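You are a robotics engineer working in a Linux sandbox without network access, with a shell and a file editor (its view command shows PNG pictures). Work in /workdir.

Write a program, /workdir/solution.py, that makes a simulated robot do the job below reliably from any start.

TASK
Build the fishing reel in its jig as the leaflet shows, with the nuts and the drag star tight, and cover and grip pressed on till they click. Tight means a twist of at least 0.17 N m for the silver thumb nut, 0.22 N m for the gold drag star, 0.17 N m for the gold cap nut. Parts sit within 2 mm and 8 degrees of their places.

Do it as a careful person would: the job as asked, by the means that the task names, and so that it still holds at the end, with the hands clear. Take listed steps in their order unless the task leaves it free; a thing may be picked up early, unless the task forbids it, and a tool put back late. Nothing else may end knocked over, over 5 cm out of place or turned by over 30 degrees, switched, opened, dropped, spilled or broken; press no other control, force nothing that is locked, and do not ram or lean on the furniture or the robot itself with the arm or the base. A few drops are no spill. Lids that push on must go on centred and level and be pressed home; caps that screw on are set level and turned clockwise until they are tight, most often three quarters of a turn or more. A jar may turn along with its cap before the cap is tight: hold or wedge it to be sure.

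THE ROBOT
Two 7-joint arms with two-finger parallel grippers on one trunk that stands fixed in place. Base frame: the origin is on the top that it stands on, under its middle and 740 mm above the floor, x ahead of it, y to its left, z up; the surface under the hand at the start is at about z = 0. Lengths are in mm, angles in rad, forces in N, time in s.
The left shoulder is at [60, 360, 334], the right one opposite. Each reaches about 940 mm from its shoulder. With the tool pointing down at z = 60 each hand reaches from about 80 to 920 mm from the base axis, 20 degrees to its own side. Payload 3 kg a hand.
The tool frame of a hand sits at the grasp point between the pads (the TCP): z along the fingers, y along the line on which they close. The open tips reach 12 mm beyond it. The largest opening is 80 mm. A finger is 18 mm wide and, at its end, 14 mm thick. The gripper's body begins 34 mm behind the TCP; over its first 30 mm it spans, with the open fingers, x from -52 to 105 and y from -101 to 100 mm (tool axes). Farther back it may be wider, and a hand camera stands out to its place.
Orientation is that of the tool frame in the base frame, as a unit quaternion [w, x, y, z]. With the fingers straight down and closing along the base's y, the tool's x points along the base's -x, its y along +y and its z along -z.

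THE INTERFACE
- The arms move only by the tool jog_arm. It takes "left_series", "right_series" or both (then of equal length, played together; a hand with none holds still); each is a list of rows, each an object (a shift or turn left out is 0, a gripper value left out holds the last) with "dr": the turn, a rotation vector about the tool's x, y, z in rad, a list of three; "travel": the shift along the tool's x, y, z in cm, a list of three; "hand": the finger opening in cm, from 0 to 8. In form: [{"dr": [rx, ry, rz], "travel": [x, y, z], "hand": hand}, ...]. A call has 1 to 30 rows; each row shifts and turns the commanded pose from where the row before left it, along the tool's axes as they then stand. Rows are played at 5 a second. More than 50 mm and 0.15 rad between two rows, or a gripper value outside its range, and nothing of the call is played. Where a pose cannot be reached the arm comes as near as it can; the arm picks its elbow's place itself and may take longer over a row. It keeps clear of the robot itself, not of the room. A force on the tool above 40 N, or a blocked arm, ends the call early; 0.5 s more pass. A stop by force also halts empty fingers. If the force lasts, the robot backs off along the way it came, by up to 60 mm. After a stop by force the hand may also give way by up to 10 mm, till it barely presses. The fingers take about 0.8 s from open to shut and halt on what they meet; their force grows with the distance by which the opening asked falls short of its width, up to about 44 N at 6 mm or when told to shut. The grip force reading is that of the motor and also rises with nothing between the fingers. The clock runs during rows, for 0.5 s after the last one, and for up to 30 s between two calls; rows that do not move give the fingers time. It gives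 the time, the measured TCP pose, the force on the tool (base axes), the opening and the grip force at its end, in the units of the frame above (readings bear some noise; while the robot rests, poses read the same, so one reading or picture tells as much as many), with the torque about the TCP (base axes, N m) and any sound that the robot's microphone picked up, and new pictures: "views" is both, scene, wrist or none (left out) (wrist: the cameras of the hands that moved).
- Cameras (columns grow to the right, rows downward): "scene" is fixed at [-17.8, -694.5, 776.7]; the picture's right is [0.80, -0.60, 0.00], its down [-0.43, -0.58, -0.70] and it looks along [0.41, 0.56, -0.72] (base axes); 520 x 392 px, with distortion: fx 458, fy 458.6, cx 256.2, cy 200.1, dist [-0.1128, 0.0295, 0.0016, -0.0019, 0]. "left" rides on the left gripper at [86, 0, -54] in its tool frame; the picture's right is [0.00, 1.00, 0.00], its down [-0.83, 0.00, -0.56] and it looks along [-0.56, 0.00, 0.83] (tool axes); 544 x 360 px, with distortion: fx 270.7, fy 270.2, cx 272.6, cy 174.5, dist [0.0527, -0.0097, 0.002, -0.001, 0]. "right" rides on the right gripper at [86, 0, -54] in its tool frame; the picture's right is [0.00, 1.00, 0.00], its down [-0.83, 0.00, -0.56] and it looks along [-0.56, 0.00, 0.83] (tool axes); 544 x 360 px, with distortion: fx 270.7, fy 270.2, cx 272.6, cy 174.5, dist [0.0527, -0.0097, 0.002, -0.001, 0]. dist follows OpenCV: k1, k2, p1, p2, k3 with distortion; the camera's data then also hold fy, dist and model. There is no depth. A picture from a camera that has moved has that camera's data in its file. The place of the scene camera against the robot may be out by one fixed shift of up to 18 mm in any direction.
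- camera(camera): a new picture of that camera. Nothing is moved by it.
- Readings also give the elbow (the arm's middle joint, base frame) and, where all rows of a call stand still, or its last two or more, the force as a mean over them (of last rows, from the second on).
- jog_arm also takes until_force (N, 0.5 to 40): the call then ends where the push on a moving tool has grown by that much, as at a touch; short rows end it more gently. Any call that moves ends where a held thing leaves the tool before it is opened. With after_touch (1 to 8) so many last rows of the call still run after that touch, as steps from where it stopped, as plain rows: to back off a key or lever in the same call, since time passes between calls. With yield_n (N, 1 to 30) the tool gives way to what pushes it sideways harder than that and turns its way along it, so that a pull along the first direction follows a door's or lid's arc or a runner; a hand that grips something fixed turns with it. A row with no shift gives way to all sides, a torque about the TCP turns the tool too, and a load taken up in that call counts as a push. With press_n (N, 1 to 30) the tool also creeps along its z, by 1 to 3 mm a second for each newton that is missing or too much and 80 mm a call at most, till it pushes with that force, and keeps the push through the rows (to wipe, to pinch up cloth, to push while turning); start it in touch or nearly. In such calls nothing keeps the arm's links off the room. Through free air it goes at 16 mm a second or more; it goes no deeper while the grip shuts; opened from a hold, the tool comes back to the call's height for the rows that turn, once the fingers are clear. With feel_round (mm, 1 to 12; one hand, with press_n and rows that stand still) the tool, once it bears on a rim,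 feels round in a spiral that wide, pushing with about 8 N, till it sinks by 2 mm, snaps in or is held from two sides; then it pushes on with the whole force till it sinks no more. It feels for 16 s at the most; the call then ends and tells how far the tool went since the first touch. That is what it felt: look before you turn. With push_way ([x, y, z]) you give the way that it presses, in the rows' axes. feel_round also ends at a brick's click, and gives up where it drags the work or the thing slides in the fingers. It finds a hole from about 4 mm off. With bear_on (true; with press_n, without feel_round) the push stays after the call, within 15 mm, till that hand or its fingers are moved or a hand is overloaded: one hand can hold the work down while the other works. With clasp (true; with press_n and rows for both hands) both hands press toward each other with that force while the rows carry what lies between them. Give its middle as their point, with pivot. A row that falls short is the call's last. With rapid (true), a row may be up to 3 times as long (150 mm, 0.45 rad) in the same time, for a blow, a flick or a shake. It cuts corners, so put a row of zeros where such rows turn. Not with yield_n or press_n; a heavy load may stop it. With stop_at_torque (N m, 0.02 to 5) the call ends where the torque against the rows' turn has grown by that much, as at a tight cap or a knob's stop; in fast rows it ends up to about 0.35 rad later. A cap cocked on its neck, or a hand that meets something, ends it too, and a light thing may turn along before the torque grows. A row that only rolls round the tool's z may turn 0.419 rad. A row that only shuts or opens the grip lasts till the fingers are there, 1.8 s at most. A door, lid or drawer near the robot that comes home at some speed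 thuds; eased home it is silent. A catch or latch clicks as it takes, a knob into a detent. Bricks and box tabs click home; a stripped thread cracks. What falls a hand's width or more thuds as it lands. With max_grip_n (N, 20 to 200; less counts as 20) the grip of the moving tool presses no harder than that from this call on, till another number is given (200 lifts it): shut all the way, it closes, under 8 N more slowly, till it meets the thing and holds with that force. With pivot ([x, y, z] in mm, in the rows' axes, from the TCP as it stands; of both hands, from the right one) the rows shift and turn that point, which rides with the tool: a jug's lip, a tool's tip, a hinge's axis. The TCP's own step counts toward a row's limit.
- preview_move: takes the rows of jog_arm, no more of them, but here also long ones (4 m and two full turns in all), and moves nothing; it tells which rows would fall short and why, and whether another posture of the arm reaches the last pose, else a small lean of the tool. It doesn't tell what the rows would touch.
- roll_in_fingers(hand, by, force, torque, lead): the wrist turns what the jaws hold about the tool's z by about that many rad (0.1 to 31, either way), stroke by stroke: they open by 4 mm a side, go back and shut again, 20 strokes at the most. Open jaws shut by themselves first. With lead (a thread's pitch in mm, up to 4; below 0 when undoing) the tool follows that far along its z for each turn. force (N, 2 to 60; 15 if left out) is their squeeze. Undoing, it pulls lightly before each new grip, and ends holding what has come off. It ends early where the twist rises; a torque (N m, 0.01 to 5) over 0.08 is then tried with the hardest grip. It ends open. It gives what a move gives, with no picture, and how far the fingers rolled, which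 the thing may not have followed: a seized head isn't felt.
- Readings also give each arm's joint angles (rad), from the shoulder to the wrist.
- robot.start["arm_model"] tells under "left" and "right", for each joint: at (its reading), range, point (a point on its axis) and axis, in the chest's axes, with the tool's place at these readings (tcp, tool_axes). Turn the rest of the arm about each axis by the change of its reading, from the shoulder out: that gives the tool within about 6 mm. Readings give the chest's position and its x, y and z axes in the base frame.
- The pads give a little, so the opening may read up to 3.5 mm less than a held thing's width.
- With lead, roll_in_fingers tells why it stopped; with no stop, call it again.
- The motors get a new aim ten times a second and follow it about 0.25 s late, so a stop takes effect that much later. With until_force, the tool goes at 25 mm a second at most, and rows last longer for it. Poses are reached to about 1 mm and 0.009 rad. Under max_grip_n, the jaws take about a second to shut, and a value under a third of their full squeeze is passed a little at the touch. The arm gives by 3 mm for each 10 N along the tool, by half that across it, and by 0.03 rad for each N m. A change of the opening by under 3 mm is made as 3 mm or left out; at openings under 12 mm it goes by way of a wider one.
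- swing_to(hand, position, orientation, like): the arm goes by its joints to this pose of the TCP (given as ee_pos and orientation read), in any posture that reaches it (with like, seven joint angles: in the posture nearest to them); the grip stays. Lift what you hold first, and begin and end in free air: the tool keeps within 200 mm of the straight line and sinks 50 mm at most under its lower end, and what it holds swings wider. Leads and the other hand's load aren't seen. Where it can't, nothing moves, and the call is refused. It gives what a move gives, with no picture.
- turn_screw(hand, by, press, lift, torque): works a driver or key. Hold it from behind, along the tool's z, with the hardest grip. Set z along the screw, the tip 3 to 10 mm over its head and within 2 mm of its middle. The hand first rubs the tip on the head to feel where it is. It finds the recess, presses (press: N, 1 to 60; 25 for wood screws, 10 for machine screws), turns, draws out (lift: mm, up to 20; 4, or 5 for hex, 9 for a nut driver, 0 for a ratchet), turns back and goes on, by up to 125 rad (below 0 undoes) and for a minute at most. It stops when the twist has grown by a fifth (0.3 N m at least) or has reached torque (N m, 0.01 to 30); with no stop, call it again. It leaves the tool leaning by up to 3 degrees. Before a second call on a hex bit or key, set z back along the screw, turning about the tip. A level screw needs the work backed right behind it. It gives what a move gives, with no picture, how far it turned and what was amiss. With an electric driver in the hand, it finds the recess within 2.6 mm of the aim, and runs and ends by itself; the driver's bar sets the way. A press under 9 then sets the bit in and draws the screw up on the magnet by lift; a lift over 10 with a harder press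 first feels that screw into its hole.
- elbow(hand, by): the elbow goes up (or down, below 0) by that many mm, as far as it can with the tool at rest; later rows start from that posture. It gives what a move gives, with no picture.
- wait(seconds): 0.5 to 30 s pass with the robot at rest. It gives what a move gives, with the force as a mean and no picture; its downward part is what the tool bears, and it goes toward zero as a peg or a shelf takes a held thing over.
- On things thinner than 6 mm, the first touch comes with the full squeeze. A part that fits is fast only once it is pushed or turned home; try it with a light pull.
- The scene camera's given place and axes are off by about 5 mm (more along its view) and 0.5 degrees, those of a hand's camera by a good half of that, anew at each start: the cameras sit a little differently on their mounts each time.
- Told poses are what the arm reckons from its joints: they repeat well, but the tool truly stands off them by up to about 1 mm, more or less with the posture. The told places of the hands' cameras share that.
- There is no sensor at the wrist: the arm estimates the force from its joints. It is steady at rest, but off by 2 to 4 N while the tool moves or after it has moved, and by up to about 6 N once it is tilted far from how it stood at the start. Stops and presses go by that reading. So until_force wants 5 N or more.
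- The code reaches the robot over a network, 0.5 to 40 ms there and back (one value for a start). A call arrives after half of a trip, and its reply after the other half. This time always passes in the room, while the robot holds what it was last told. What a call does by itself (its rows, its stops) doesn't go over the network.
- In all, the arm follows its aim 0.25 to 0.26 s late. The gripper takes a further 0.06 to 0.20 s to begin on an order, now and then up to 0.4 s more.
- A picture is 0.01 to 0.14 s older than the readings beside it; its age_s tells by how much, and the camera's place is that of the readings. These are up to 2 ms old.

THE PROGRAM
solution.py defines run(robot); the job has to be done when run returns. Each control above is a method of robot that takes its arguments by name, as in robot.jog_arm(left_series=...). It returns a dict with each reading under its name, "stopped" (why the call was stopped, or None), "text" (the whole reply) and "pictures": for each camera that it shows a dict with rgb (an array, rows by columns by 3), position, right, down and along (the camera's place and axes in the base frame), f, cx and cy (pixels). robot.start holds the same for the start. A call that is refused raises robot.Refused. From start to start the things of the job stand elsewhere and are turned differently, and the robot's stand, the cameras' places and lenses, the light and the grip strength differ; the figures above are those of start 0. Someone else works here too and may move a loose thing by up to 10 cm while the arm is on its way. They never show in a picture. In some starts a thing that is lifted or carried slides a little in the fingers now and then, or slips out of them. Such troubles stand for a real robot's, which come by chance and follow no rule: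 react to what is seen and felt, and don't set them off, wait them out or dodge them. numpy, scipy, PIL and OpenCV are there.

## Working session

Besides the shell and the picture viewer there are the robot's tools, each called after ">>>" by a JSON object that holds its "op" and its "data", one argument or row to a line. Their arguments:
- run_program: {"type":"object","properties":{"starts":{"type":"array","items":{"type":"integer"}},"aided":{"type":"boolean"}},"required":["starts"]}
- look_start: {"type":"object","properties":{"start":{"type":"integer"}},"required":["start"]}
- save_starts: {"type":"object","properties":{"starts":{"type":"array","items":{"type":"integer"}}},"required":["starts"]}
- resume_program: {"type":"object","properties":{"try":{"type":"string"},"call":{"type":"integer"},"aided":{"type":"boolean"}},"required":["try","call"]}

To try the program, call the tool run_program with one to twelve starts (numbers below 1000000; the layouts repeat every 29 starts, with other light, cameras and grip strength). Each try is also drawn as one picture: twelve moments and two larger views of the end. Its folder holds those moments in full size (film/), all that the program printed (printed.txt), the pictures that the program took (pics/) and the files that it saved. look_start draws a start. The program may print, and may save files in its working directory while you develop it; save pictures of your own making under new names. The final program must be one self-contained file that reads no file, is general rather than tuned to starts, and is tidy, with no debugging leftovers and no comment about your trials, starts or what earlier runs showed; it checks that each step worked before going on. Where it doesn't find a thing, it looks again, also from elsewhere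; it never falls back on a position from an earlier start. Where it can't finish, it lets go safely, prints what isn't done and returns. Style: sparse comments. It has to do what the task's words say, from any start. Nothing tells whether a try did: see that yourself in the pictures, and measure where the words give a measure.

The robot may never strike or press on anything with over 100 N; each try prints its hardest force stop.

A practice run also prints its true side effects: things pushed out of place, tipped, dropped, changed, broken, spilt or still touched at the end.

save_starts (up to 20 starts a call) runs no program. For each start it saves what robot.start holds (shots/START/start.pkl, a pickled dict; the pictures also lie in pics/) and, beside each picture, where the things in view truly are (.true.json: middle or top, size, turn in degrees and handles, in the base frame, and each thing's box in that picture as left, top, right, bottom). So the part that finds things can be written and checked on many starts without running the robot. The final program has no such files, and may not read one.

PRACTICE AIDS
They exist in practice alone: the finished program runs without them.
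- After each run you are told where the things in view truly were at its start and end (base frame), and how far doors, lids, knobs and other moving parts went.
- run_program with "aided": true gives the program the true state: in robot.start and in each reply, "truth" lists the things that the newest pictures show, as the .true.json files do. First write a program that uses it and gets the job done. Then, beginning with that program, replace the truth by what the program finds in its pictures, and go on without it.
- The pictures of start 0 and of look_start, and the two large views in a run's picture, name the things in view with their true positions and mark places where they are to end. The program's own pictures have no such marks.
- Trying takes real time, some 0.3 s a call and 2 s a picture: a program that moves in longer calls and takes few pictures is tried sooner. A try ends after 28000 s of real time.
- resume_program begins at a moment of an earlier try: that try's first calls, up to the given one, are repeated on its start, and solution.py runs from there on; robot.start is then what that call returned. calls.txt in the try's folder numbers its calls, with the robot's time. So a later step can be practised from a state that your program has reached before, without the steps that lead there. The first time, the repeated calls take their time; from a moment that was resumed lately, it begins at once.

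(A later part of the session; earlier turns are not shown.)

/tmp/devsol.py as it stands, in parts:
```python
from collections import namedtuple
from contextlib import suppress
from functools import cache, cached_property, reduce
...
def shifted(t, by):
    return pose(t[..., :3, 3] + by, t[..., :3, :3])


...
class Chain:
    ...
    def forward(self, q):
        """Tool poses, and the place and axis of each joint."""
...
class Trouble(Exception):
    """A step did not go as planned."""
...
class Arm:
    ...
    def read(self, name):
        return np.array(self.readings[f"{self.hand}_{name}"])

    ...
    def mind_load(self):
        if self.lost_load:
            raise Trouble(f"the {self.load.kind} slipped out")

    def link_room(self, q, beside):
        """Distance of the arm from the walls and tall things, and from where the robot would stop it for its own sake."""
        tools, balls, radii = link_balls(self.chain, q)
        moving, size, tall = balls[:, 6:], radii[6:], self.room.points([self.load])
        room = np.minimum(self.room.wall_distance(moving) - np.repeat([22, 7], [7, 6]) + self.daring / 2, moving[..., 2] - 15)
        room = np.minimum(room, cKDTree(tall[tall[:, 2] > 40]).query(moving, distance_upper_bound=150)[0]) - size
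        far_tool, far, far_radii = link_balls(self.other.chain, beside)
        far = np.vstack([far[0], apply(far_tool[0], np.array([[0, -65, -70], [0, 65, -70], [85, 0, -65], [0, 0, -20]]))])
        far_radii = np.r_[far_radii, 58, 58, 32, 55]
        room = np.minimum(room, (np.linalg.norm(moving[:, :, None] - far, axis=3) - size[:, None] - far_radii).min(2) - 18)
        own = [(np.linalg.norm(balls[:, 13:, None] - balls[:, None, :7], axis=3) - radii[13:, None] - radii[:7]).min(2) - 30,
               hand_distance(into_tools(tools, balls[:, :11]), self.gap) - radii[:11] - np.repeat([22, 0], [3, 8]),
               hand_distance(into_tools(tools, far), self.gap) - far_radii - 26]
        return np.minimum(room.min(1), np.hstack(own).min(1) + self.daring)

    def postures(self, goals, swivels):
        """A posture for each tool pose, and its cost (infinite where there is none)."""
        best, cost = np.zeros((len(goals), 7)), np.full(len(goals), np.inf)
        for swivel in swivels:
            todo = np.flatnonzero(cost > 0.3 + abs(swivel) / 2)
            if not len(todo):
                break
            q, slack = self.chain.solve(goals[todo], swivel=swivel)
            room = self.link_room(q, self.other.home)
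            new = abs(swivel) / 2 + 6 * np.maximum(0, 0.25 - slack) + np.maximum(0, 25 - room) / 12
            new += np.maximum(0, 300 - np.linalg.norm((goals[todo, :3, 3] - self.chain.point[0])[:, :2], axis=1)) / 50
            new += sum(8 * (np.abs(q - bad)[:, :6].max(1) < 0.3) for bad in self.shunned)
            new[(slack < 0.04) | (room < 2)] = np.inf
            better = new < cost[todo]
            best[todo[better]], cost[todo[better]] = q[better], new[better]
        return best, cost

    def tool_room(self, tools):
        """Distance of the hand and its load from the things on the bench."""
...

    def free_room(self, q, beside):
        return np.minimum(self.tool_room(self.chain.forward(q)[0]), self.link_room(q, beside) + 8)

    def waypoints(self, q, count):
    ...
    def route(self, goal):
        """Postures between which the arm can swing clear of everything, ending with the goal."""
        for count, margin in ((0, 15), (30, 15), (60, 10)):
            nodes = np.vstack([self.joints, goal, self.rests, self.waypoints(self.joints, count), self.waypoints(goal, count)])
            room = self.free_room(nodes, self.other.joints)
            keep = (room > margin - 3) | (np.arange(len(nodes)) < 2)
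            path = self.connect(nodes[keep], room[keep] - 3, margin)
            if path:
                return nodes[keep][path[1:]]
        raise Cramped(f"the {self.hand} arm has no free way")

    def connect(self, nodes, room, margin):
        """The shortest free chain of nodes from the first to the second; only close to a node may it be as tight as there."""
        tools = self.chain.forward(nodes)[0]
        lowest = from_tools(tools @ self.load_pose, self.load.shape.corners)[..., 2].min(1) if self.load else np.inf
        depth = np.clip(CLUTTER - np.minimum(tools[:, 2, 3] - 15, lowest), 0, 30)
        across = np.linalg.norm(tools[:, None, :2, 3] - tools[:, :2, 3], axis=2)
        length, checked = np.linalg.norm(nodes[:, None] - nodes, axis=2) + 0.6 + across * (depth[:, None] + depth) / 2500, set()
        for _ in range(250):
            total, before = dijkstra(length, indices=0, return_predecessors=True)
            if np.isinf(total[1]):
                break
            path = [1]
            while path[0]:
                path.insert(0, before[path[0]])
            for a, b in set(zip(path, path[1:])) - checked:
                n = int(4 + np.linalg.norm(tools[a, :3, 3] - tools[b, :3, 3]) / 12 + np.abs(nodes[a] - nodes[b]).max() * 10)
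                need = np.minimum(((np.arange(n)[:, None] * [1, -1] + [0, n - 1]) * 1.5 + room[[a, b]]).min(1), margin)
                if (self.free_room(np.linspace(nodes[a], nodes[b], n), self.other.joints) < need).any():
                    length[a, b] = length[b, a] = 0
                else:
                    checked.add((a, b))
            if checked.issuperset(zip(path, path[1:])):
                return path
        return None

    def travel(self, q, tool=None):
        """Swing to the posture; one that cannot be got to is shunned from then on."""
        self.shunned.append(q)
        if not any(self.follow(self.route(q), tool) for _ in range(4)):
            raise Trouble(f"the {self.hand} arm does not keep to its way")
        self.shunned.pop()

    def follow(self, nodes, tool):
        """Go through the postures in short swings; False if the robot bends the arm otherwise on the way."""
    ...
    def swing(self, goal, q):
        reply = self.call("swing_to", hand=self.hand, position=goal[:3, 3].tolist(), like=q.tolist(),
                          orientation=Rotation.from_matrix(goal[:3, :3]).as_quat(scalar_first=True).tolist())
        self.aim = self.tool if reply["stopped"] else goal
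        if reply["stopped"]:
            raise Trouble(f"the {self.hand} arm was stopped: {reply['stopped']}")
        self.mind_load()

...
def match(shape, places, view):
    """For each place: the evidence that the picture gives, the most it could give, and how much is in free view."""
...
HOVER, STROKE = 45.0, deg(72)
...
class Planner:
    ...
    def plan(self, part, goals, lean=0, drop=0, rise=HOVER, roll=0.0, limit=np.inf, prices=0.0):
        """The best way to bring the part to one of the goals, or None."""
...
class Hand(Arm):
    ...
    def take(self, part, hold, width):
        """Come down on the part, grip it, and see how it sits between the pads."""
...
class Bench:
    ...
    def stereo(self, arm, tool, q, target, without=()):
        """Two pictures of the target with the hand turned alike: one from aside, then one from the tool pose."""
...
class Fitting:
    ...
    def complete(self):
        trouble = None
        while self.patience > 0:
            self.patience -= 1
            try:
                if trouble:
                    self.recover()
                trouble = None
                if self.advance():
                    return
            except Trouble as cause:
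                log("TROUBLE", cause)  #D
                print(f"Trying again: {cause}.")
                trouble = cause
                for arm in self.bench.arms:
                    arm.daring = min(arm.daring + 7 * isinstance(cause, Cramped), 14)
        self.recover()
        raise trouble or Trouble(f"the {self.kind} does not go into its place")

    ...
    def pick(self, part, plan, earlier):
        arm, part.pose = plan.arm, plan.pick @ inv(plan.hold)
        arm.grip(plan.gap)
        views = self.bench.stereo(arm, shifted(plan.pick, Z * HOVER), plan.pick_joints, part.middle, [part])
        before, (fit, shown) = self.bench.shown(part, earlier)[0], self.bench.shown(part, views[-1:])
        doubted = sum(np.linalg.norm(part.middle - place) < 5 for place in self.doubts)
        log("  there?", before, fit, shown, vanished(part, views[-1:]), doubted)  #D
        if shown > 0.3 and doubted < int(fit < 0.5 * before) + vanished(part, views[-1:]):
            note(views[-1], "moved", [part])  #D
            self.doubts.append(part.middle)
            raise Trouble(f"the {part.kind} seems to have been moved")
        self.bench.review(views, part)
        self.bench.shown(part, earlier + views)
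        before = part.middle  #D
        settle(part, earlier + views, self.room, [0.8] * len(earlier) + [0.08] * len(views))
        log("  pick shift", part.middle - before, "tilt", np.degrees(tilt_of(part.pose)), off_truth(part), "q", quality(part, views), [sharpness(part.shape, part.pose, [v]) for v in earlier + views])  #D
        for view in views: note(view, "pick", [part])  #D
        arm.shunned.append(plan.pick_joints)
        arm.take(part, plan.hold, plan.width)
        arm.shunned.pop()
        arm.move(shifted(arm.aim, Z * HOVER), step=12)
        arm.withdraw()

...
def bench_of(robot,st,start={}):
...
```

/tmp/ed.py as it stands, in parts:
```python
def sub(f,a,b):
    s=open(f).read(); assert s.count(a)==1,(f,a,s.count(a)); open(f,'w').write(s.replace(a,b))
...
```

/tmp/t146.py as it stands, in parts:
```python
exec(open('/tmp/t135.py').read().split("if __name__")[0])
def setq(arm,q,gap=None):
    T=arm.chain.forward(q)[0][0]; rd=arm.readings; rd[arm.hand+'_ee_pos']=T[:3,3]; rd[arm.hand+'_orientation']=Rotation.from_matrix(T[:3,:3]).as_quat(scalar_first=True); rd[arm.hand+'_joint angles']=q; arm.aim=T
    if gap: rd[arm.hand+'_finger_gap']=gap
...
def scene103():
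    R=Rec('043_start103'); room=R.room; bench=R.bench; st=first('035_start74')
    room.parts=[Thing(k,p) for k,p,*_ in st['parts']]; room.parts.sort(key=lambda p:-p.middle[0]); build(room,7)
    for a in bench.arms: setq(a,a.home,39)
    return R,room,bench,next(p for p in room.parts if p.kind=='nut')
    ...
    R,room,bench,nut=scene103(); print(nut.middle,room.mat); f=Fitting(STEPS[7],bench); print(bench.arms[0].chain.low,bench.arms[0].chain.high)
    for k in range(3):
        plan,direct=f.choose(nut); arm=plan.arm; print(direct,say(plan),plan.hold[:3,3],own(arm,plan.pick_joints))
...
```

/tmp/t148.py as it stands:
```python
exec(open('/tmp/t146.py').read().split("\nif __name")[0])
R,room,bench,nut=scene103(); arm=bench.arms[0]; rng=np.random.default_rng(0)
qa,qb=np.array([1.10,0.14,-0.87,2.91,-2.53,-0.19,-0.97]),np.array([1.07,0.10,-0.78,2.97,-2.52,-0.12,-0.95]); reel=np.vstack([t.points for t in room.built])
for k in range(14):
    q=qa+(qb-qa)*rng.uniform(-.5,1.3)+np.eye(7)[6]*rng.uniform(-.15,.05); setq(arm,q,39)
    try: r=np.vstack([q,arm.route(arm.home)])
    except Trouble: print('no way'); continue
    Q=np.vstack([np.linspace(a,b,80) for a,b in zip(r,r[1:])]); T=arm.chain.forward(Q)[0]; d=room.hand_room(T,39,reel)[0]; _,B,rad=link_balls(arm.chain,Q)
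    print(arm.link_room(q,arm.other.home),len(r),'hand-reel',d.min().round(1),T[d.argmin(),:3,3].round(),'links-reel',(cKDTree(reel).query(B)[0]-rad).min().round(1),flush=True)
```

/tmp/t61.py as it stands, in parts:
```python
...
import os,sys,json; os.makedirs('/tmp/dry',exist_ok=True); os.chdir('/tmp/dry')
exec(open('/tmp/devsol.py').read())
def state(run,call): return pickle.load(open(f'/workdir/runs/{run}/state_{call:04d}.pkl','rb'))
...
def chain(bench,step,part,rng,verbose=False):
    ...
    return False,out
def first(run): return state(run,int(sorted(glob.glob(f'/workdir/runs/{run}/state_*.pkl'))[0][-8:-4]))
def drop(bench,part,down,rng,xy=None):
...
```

```bash
cd /workdir/dev; cp /tmp/devsol.py /tmp/devsol3.py; cat > /tmp/e6.py <<'EOF'
exec(open('/tmp/ed.py').read())
sub('arm.py','''    def link_room(self, q, beside):
        """Distance of the arm''','''    def link_rooms(self, q, beside):
        """Distances of the arm''')
sub('arm.py','''        room = np.minimum(room, (np.linalg.norm(moving[:, :, None] - far, axis=3) - size[:, None] - far_radii).min(2) - 18)
''','''        apart = (np.linalg.norm(moving[:, :, None] - far, axis=3) - size[:, None] - far_radii).min((1, 2)) - 18
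''')
sub('arm.py','''        return np.minimum(room.min(1), np.hstack(own).min(1) + self.daring)
''','''        return np.c_[room.min(1), np.minimum(apart, np.hstack(own).min(1) + self.daring)]

    def link_room(self, q, beside):
        return self.link_rooms(q, beside).min(1)
''')
sub('arm.py','''            new += np.maximum(0, 300 - np.linalg.norm((goals[todo, :3, 3] - self.chain.point[0])[:, :2], axis=1)) / 50
''','''            tucked = np.maximum(0, 300 - np.linalg.norm((goals[todo, :3, 3] - self.chain.point[0])[:, :2], axis=1))
            new += tucked / np.where(np.abs(q[:, 4]) > 2, 25, 50)
''')
sub('arm.py','''    def free_room(self, q, beside):
        return np.minimum(self.tool_room(self.chain.forward(q)[0]), self.link_room(q, beside) + 8)
''','''    def free_rooms(self, q, beside):
        return np.c_[self.tool_room(self.chain.forward(q)[0]), self.link_rooms(q, beside) + 8]

    def free_room(self, q, beside):
        return self.free_rooms(q, beside).min(1)
''')
sub('arm.py','''            room = self.free_room(nodes, self.other.joints)
            keep = (room > margin - 3) | (np.arange(len(nodes)) < 2)
            path = self.connect(nodes[keep], room[keep] - 3, margin)
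''','''            rooms = self.free_rooms(nodes, self.other.joints)
            keep = (rooms.min(1) > margin - 3) | (np.arange(len(nodes)) < 2)
            path = self.connect(nodes[keep], rooms[keep] - 3, margin)
''')
sub('arm.py','def connect(self, nodes, room, margin):','def connect(self, nodes, rooms, margin):')
sub('arm.py','''                need = np.minimum(((np.arange(n)[:, None] * [1, -1] + [0, n - 1]) * 1.5 + room[[a, b]]).min(1), margin)
                if (self.free_room(np.linspace(nodes[a], nodes[b], n), self.other.joints) < need).any():
''','''                ramp = 1.5 * np.arange(n)[:, None]
                need = np.minimum(np.minimum(rooms[a] + ramp, rooms[b] + ramp[::-1]), margin)
                need[:, -1] = need.min(1)
                if (self.free_rooms(np.linspace(nodes[a], nodes[b], n), self.other.joints) < need).any():
''')
sub('work.py','''        views = self.bench.stereo(arm, shifted(plan.pick, Z * HOVER), plan.pick_joints, part.middle, [part])
''','''        with arm.on_trial(plan.pick_joints):
            views = self.bench.stereo(arm, shifted(plan.pick, Z * HOVER), plan.pick_joints, part.middle, [part])
''')
sub('work.py','''        arm.shunned.append(plan.pick_joints)
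        arm.take(part, plan.hold, plan.width)
        arm.shunned.pop()
''','''        with arm.on_trial(plan.pick_joints):
            arm.take(part, plan.hold, plan.width)
''')
sub('arm.py','''    def travel(self, q, tool=None):
        """Swing to the posture; one that cannot be got to is shunned from then on."""
        self.shunned.append(q)
        if not any(self.follow(self.route(q), tool) for _ in range(4)):
            raise Trouble(f"the {self.hand} arm does not keep to its way")
        self.shunned.pop()
''','''    @contextmanager
    def relying_on(self, q):
        """A posture with which things go wrong is shunned from then on."""
        try:
            yield
        except Trouble:
            self.shunned.append(q)
            raise

    def travel(self, q, tool=None):
        with self.relying_on(q):
            if not any(self.follow(self.route(q), tool) for _ in range(4)):
                raise Trouble(f"the {self.hand} arm does not keep to its way")
''')
s=open('work.py').read().replace('on_trial','relying_on'); open('work.py','w').write(s)
sub('scout.py','''        except Trouble:
            arm.mind_load()
''','''        except Trouble as cause:
            arm.mind_load()
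            print(f"Leaving out a view: {cause}.")
''')
EOF
python3 /tmp/e6.py; grep -n "contextlib" *.py head.txt | grep -v final_; sed -i 's/from contextlib import suppress/from contextlib import contextmanager, suppress/' geo.py; ./build.sh devlib devrun; cp ../solution.py /tmp/devsol.py; ./final.sh; python3 /tmp/lint.py
cat > /tmp/t150.py <<'EOF'
import sys
src=open('/tmp/t61.py').read().split("if __name__")[0].replace('/tmp/devsol.py',sys.argv[1]); exec(src)
exec('def setq'+open('/tmp/t146.py').read().split('def setq')[1].split('def own')[0])
import re
res=[]
for run in ('037_start71','037_start69','035_start74','034_start46'):
    S=[state(run,int(f[-8:-4])) for f in sorted(glob.glob(f'/workdir/runs/{run}/state_*.pkl'))]; last={}; trips=[]; cur=None
    for l in open(f'/workdir/runs/{run}/trace.txt'):
        m=re.match(r'(\d+) (\S+) (left|right) (\w+) (.*) -> \((.*?)\) q \((.*?)\).*gap (\S+)',l)
        if not m: continue
        n,h,k,q=int(m[1]),m[3],m[4],np.array(m[7].split(),float)
        if k=='swing_to' and h in last:
            if cur and cur[1]==h and cur[0]==n-1: cur[0],cur[3]=n,q
            else: cur=[n,h,last[h],q,float(m[8])]; trips.append(cur)
        last[h]=q
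    at=None
    for n,h,a,b,gap in trips[::2]:
        st=[s for s in S if s['calls']<n]
        if not st: continue
        if at is not st[-1]: at=st[-1]; bench=bench_of(object(),at)
        arm=bench.arms[h=='right']; setq(arm.other,arm.other.home); setq(arm,a,gap+.01); t0=time.process_time()
        try: r=len(arm.route(b))
        except Trouble: r=0; print('  none',run,n,arm.tool_room(arm.chain.forward([a,b])[0]),arm.link_room(np.array([a,b]),arm.other.home))
        res.append((r,time.process_time()-t0))
res=np.array(res); print(sys.argv[1],len(res),np.bincount(res[:,0].astype(int)),res[:,1].sum())
EOF
(python3 /tmp/t150.py /tmp/devsol3.py > /tmp/o1.txt 2>&1 &  python3 /tmp/t150.py /tmp/devsol.py > /tmp/o2.txt 2>&1; wait); cat /tmp/o1.txt /tmp/o2.txt; (python3 /tmp/t148.py > /tmp/o1.txt 2>&1 & sed 's/range(3):/range(1):/; /aside\|route/d' /tmp/t146.py > /tmp/t146b.py; python3 /tmp/t146b.py; wait; cat /tmp/o1.txt)
```

```text
geo.py:2:from contextlib import suppress
unused globals ['run']
unused attrs set()
never loaded ['run']
unused local likelier {'row'}
unused func run
max line 140 9
/tmp/devsol3.py 508 [  0 256 190  57   5] 59.98749511299992
/tmp/devsol.py 508 [  0 256 189  58   5] 60.02009421899996
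[185.22 269.44   7.02] [[   0.   -500.03]
 [ 699.34  696.97]]
[-2.86 -1.73 -2.86  0.1  -2.86 -0.58 -3.65] [2.86 1.73 2.86 3.04 2.86 3.12 2.08]
False ('right', 2.9, -38.0, -15.0, array([ 0.76,  0.89,  0.57,  1.87, -0.43,  0.44, -0.96])) [ 0.   0.  16.5] (195.5, array([13,  6]), 354.5, 10)
  hover [[ 0.72  0.79  0.63  1.91 -0.38  0.5  -0.97]] [0.94] (191.9, array([13,  6]), 352.7, 10) [15.48]
   [[275.0, -161.0, 487.0], [190.0, -128.0, 529.0], [219.0, 33.0, 404.0], [145.0, 153.0, 265.0], [216.0, 150.0, 250.0], [223.0, 240.0, 240.0], [234.0, 231.0, 293.0]]
[-11.86] 4 hand-reel 20.0 [202. 273.  64.] links-reel 142.1
[3.48] 4 hand-reel 18.7 [330. 208. 117.] links-reel 139.1
[-16.29] 4 hand-reel 15.2 [302. 277.  58.] links-reel 122.1
[-11.1] 3 hand-reel 20.0 [203. 273.  64.] links-reel 142.0
[-9.5] 3 hand-reel 20.0 [205. 274.  65.] links-reel 141.9
[-16.35] 4 hand-reel 16.1 [284. 222. 105.] links-reel 136.5
[-17.39] 3 hand-reel 20.0 [193. 271.  62.] links-reel 131.6
[-14.2] 4 hand-reel 20.0 [198. 272.  63.] links-reel 142.4
[-17.53] 4 hand-reel 15.3 [218. 191. 117.] links-reel 133.4
[-3.25] 4 hand-reel 15.6 [299. 238.  96.] links-reel 135.0
[3.81] 4 hand-reel 19.3 [330. 209. 118.] links-reel 139.6
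[-12.71] 4 hand-reel 20.0 [200. 273.  64.] links-reel 126.5
[-11.32] 4 hand-reel 20.0 [203. 273.  64.] links-reel 142.0
[-20.85] 4 hand-reel 20.0 [188. 270.  61.] links-reel 124.7
```

```bash
cd /workdir; cp solution.py dev/final_v4.py; wc solution.py; diff dev/final_v3.py dev/final_v4.py; python3 -m py_compile solution.py && echo ok; ls
```

```text
  2400  15470 127276 solution.py
9c9
< from contextlib import suppress
---
> from contextlib import contextmanager, suppress
908,909c908,909
<     def link_room(self, q, beside):
<         """Distance of the arm from the walls and tall things, and from where the robot would stop it for its own sake."""
---
>     def link_rooms(self, q, beside):
>         """Distances of the arm from the walls and tall things, and from where the robot would stop it for its own sake."""
917c917
<         room = np.minimum(room, (np.linalg.norm(moving[:, :, None] - far, axis=3) - size[:, None] - far_radii).min(2) - 18)
---
>         apart = (np.linalg.norm(moving[:, :, None] - far, axis=3) - size[:, None] - far_radii).min((1, 2)) - 18
921c921,924
<         return np.minimum(room.min(1), np.hstack(own).min(1) + self.daring)
---
>         return np.c_[room.min(1), np.minimum(apart, np.hstack(own).min(1) + self.daring)]
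> 
>     def link_room(self, q, beside):
>         return self.link_rooms(q, beside).min(1)
933c936,937
<             new += np.maximum(0, 300 - np.linalg.norm((goals[todo, :3, 3] - self.chain.point[0])[:, :2], axis=1)) / 50
---
>             tucked = np.maximum(0, 300 - np.linalg.norm((goals[todo, :3, 3] - self.chain.point[0])[:, :2], axis=1))
>             new += tucked / np.where(np.abs(q[:, 4]) > 2, 25, 50)
949a954,956
>     def free_rooms(self, q, beside):
>         return np.c_[self.tool_room(self.chain.forward(q)[0]), self.link_rooms(q, beside) + 8]
> 
951c958
<         return np.minimum(self.tool_room(self.chain.forward(q)[0]), self.link_room(q, beside) + 8)
---
>         return self.free_rooms(q, beside).min(1)
967,969c974,976
<             room = self.free_room(nodes, self.other.joints)
<             keep = (room > margin - 3) | (np.arange(len(nodes)) < 2)
<             path = self.connect(nodes[keep], room[keep] - 3, margin)
---
>             rooms = self.free_rooms(nodes, self.other.joints)
>             keep = (rooms.min(1) > margin - 3) | (np.arange(len(nodes)) < 2)
>             path = self.connect(nodes[keep], rooms[keep] - 3, margin)
974c981
<     def connect(self, nodes, room, margin):
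---
>     def connect(self, nodes, rooms, margin):
990,991c997,1000
<                 need = np.minimum(((np.arange(n)[:, None] * [1, -1] + [0, n - 1]) * 1.5 + room[[a, b]]).min(1), margin)
<                 if (self.free_room(np.linspace(nodes[a], nodes[b], n), self.other.joints) < need).any():
---
>                 ramp = 1.5 * np.arange(n)[:, None]
>                 need = np.minimum(np.minimum(rooms[a] + ramp, rooms[b] + ramp[::-1]), margin)
>                 need[:, -1] = need.min(1)
>                 if (self.free_rooms(np.linspace(nodes[a], nodes[b], n), self.other.joints) < need).any():
998a1008,1016
>     @contextmanager
>     def relying_on(self, q):
>         """A posture with which things go wrong is shunned from then on."""
>         try:
>             yield
>         except Trouble:
>             self.shunned.append(q)
>             raise
> 
1000,1004c1018,1020
<         """Swing to the posture; one that cannot be got to is shunned from then on."""
<         self.shunned.append(q)
<         if not any(self.follow(self.route(q), tool) for _ in range(4)):
<             raise Trouble(f"the {self.hand} arm does not keep to its way")
<         self.shunned.pop()
---
>         with self.relying_on(q):
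>             if not any(self.follow(self.route(q), tool) for _ in range(4)):
>                 raise Trouble(f"the {self.hand} arm does not keep to its way")
1462c1478
<         except Trouble:
---
>         except Trouble as cause:
1463a1480
>             print(f"Leaving out a view: {cause}.")
2121c2138,2139
<         views = self.bench.stereo(arm, shifted(plan.pick, Z * HOVER), plan.pick_joints, part.middle, [part])
---
>         with arm.relying_on(plan.pick_joints):
>             views = self.bench.stereo(arm, shifted(plan.pick, Z * HOVER), plan.pick_joints, part.middle, [part])
2130,2132c2148,2149
<         arm.shunned.append(plan.pick_joints)
<         arm.take(part, plan.hold, plan.width)
<         arm.shunned.pop()
---
>         with arm.relying_on(plan.pick_joints):
>             arm.take(part, plan.hold, plan.width)
ok
__pycache__
dev
pics
runs
shots
solution.py
start0
```

>>> {"op": "run_program", "data": {
  "starts": [132,111,50,54,57]
}}

```text
start 132: the program ran to its end; ended at 2427 s after 1479 calls; force stops 0; side effects: none; picture: runs/044_start132/film.png
truly, at the start (base frame, mm): brass spool bush middle [402.0, 559.0, 8.0], turned 161.0 degrees; green braid spool middle [248.0, 227.0, 54.0], turned -179.0 degrees; reel foot middle [110.0, 549.0, 13.0], turned 59.0 degrees; frame pillar middle [283.0, 360.0, 42.0], turned -90.0 degrees; frame pillar middle [283.0, 305.0, 42.0], turned -90.0 degrees; reel head plate middle [400.0, 267.0, 48.0], turned -90.0 degrees; steel pinion middle [338.0, 182.0, 6.0], turned 102.0 degrees; brass main gear middle [433.0, -165.0, 15.0], turned -169.0 degrees; black drag washer middle [350.0, -40.0, 19.0], turned -90.0 degrees; steel drag washer middle [350.0, -110.0, 20.0], turned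 -90.0 degrees; black drag washer middle [350.0, -180.0, 19.0], turned -90.0 degrees; flanged drag sleeve middle [456.0, -48.0, 19.0], turned 1.0 degrees; crank arm middle [316.0, -44.0, 25.0], turned 45.0 degrees; silver thumb nut middle [184.0, 270.0, 7.0], turned 168.0 degrees; silver thumb nut middle [353.0, 542.0, 7.0], turned -84.0 degrees; black gear cover middle [337.0, -332.0, 21.0], turned -51.0 degrees
truly, at the end (base frame, mm): green braid spool middle [286.0, 99.0, 70.0], turned -162.0 degrees; reel foot middle [330.0, 101.0, 60.0], turned 93.0 degrees; frame pillar middle [272.0, 57.0, 60.0], turned -96.0 degrees; reel head plate middle [285.0, 99.0, 129.0], turned -88.0 degrees; flanged drag sleeve middle [260.0, 98.0, 128.0], turned -129.0 degrees; crank arm middle [283.0, 100.0, 166.0], turned -87.0 degrees; silver thumb nut middle [272.0, 57.0, 109.0], turned 160.0 degrees; silver thumb nut middle [268.0, 140.0, 109.0], turned -137.0 degrees; black gear cover middle [267.0, 98.0, 114.0], turned -88.0 degrees; gold drag star middle [259.0, 96.0, 143.0], turned -115.0 degrees; gold cap nut middle [260.0, 98.0, 166.0], turned -101.0 degrees; black crank grip middle [322.0, 102.0, 175.0], turned 82.0 degrees
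Leaving out a view: the left arm has no free way.
Trying again: the left arm has no free way.
Leaving out a view: the left arm has no free way.
Leaving out a view: the left arm has no free way.
Leaving out a view: the left arm has no free way.
Trying again: the nut seems to have been moved.
Trying again: the hand cannot turn round the cap.
The reel is built.

start 111: the program ran to its end; ended at 2768 s after 1620 calls; force stops 0; side effects: none; picture: runs/044_start111/film.png
truly, at the start (base frame, mm): green braid spool middle [463.0, 502.0, 46.0], turned -131.0 degrees; reel foot middle [364.0, 615.0, 13.0], turned -134.0 degrees; frame pillar middle [233.0, 355.0, 42.0], turned -90.0 degrees; reel head plate middle [320.0, 289.0, 48.0], turned 178.0 degrees; brass main gear middle [182.0, -39.0, 11.0], turned 114.0 degrees; black drag washer middle [300.0, 10.0, 19.0], turned -90.0 degrees; steel drag washer middle [300.0, -60.0, 20.0], turned -90.0 degrees; black drag washer middle [300.0, -130.0, 19.0], turned -90.0 degrees; flanged drag sleeve middle [138.0, 102.0, 9.0], turned -29.0 degrees; crank arm middle [157.0, -216.0, 15.0], turned 45.0 degrees; silver thumb nut middle [160.0, 259.0, 7.0], turned -55.0 degrees; black gear cover middle [369.0, 176.0, 13.0], turned 6.0 degrees; gold drag star middle [500.0, -196.0, 6.0], turned -130.0 degrees; gold cap nut middle [236.0, -144.0, 17.0], turned 116.0 degrees; black crank grip middle [289.0, -319.0, 16.0], turned 162.0 degrees; leaflet middle [541.0, 183.0, 133.0], turned -90.0 degrees
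truly, at the end (base frame, mm): green braid spool middle [236.0, 151.0, 70.0], turned -138.0 degrees; reel foot middle [280.0, 149.0, 60.0], turned 88.0 degrees; reel head plate middle [236.0, 151.0, 129.0], turned -92.0 degrees; crank arm middle [234.0, 151.0, 166.0], turned -92.0 degrees; silver thumb nut middle [222.0, 192.0, 109.0], turned 132.0 degrees; silver thumb nut middle [219.0, 110.0, 109.0], turned 43.0 degrees; black gear cover middle [218.0, 151.0, 114.0], turned -92.0 degrees; gold drag star middle [208.0, 152.0, 143.0], turned 166.0 degrees; gold cap nut middle [210.0, 152.0, 166.0], turned -76.0 degrees; black crank grip middle [272.0, 149.0, 175.0], turned 148.0 degrees
Trying again: the pillar was moved.
Trying again: the nut seems to have been moved.
Trying again: the pillar was moved.
Trying again: the pillar seems to have been moved.
Trying again: the pillar seems to have been moved.
The reel is built.

start 50: the program ran to its end; ended at 2546 s after 1592 calls; force stops 0; side effects: none; picture: runs/044_start50/film.png
truly, at the start (base frame, mm): brass spool bush middle [487.0, 391.0, 8.0], turned 34.0 degrees; green braid spool middle [497.0, 465.0, 46.0], turned -80.0 degrees; reel foot middle [286.0, 516.0, 13.0], turned 19.0 degrees; frame pillar middle [277.0, 315.0, 42.0], turned -92.0 degrees; frame pillar middle [276.0, 260.0, 42.0], turned -92.0 degrees; reel head plate middle [386.0, 302.0, 48.0], turned -4.0 degrees; steel pinion middle [506.0, -254.0, 6.0], turned -99.0 degrees; brass main gear middle [104.0, -90.0, 5.0], turned 149.0 degrees; black drag washer middle [350.0, -90.0, 19.0], turned -90.0 degrees; steel drag washer middle [350.0, -160.0, 20.0], turned -90.0 degrees; black drag washer middle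 [350.0, -230.0, 19.0], turned -90.0 degrees; flanged drag sleeve middle [238.0, -373.0, 15.0], turned 62.0 degrees; crank arm middle [382.0, -361.0, 25.0], turned 159.0 degrees; silver thumb nut middle [192.0, 439.0, 7.0], turned -50.0 degrees; silver thumb nut middle [426.0, 37.0, 7.0], turned 32.0 degrees; black gear cover middle [445.0, 103.0, 13.0], turned 90.0 degrees
truly, at the end (base frame, mm): green braid spool middle [285.0, 49.0, 70.0], turned 96.0 degrees; reel foot middle [329.0, 52.0, 60.0], turned 93.0 degrees; frame pillar middle [272.0, 7.0, 60.0], turned 151.0 degrees; frame pillar middle [268.0, 90.0, 60.0], turned -175.0 degrees; reel head plate middle [285.0, 49.0, 129.0], turned -87.0 degrees; flanged drag sleeve middle [260.0, 48.0, 128.0], turned 52.0 degrees; crank arm middle [283.0, 50.0, 166.0], turned -87.0 degrees; silver thumb nut middle [272.0, 7.0, 109.0], turned -132.0 degrees; silver thumb nut middle [268.0, 90.0, 109.0], turned 104.0 degrees; black gear cover middle [267.0, 48.0, 114.0], turned -87.0 degrees; gold drag star middle [258.0, 46.0, 143.0], turned -128.0 degrees; gold cap nut middle [260.0, 48.0, 166.0], turned -136.0 degrees; black crank grip middle [321.0, 52.0, 175.0], turned -46.0 degrees
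Trying again: the nut slipped out.
Trying again: the nut seems to have been moved.
Trying again: the grip seems to have been moved.
Trying again: the grip slipped out.
The reel is built.

start 54: the program ran to its end; ended at 2023 s after 1306 calls; force stops 0; side effects: none; picture: runs/044_start54/film.png
truly, at the start (base frame, mm): brass spool bush middle [202.0, 181.0, 8.0], turned 35.0 degrees; green braid spool middle [195.0, 253.0, 46.0], turned 17.0 degrees; reel foot middle [333.0, 538.0, 20.0], turned -22.0 degrees; frame pillar middle [283.0, 360.0, 42.0], turned -90.0 degrees; frame pillar middle [283.0, 305.0, 42.0], turned -90.0 degrees; reel head plate middle [395.0, 246.0, 48.0], turned 85.0 degrees; steel pinion middle [473.0, 80.0, 6.0], turned 160.0 degrees; brass main gear middle [427.0, 48.0, 5.0], turned 85.0 degrees; black drag washer middle [343.0, -53.0, 19.0], turned -89.0 degrees; steel drag washer middle [344.0, -123.0, 20.0], turned -89.0 degrees; black drag washer middle [346.0, -193.0, 19.0], turned -89.0 degrees; flanged drag sleeve middle [186.0, 93.0, 9.0], turned -12.0 degrees; crank arm middle [516.0, -228.0, 15.0], turned -152.0 degrees; silver thumb nut middle [489.0, 409.0, 7.0], turned -157.0 degrees; silver thumb nut middle [474.0, 508.0, 9.0], turned 115.0 degrees; black gear cover middle [413.0, -130.0, 23.0], turned 131.0 degrees
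truly, at the end (base frame, mm): green braid spool middle [285.0, 99.0, 70.0], turned 104.0 degrees; reel foot middle [329.0, 102.0, 60.0], turned 93.0 degrees; frame pillar middle [272.0, 57.0, 60.0], turned -47.0 degrees; reel head plate middle [285.0, 99.0, 129.0], turned -87.0 degrees; flanged drag sleeve middle [260.0, 98.0, 128.0], turned 136.0 degrees; crank arm middle [283.0, 99.0, 166.0], turned -87.0 degrees; silver thumb nut middle [268.0, 140.0, 109.0], turned -69.0 degrees; silver thumb nut middle [272.0, 57.0, 109.0], turned -112.0 degrees; black gear cover middle [267.0, 98.0, 114.0], turned -87.0 degrees; gold drag star middle [261.0, 99.0, 143.0], turned 29.0 degrees; gold cap nut middle [260.0, 98.0, 166.0], turned 72.0 degrees; black crank grip middle [321.0, 102.0, 175.0], turned 22.0 degrees
The reel is built.

start 57: the program ran to its end; ended at 2321 s after 1430 calls; force stops 0; side effects: none; picture: runs/044_start57/film.png
truly, at the start (base frame, mm): brass spool bush middle [317.0, 354.0, 18.0], turned 173.0 degrees; green braid spool middle [498.0, 486.0, 46.0], turned -26.0 degrees; reel foot middle [255.0, 479.0, 28.0], turned -165.0 degrees; frame pillar middle [283.0, 360.0, 42.0], turned -90.0 degrees; frame pillar middle [283.0, 305.0, 42.0], turned -90.0 degrees; reel head plate middle [78.0, 155.0, 38.0], turned 3.0 degrees; steel pinion middle [277.0, -391.0, 6.0], turned -80.0 degrees; brass main gear middle [540.0, -179.0, 5.0], turned -50.0 degrees; black drag washer middle [350.0, -40.0, 19.0], turned -90.0 degrees; steel drag washer middle [350.0, -110.0, 20.0], turned -90.0 degrees; black drag washer middle [350.0, -180.0, 19.0], turned -90.0 degrees; flanged drag sleeve middle [236.0, 0.0, 14.0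], turned -64.0 degrees; crank arm middle [297.0, -272.0, 25.0], turned -155.0 degrees; silver thumb nut middle [197.0, 486.0, 7.0], turned 103.0 degrees; silver thumb nut middle [495.0, 386.0, 7.0], turned -120.0 degrees; black gear cover middle [462.0, -288.0, 23.0], turned 130.0 degrees
truly, at the end (base frame, mm): green braid spool middle [285.0, 99.0, 70.0], turned 149.0 degrees; reel foot middle [329.0, 102.0, 60.0], turned -87.0 degrees; frame pillar middle [272.0, 57.0, 60.0], turned 12.0 degrees; reel head plate middle [285.0, 99.0, 129.0], turned -87.0 degrees; flanged drag sleeve middle [260.0, 98.0, 128.0], turned 14.0 degrees; crank arm middle [283.0, 100.0, 166.0], turned -87.0 degrees; silver thumb nut middle [272.0, 57.0, 109.0], turned -143.0 degrees; silver thumb nut middle [268.0, 140.0, 109.0], turned 36.0 degrees; black gear cover middle [267.0, 98.0, 114.0], turned -87.0 degrees; gold drag star middle [261.0, 97.0, 143.0], turned -43.0 degrees; gold cap nut middle [260.0, 98.0, 166.0], turned 118.0 degrees; black crank grip middle [321.0, 102.0, 175.0], turned 154.0 degrees
Trying again: the head plate does not go in.
Trying again: the left arm has no free way.
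The reel is built.
```

```bash
cd /workdir; python3 /tmp/last.py 044; ls runs | tail -6; cat /tmp/last.py
```

```text
043_start96
044_start111
044_start132
044_start50
044_start54
044_start57
import sys,glob,os,cv2,numpy as np
rows=[]
for d in sorted(glob.glob(f'/workdir/runs/{sys.argv[1]}_start*')):
    F=sorted(glob.glob(d+'/pics/*.png'),key=lambda f:int(os.path.basename(f).split('_')[0]))[-4:]
    ims=[cv2.imread(f)[70:330,122:422].copy() for f in F]; cv2.putText(ims[0],d.split('_')[-1],(4,16),0,.6,(0,255,255),2); rows.append(np.hstack(ims))
cv2.imwrite('/tmp/m.png',np.vstack(rows))
```

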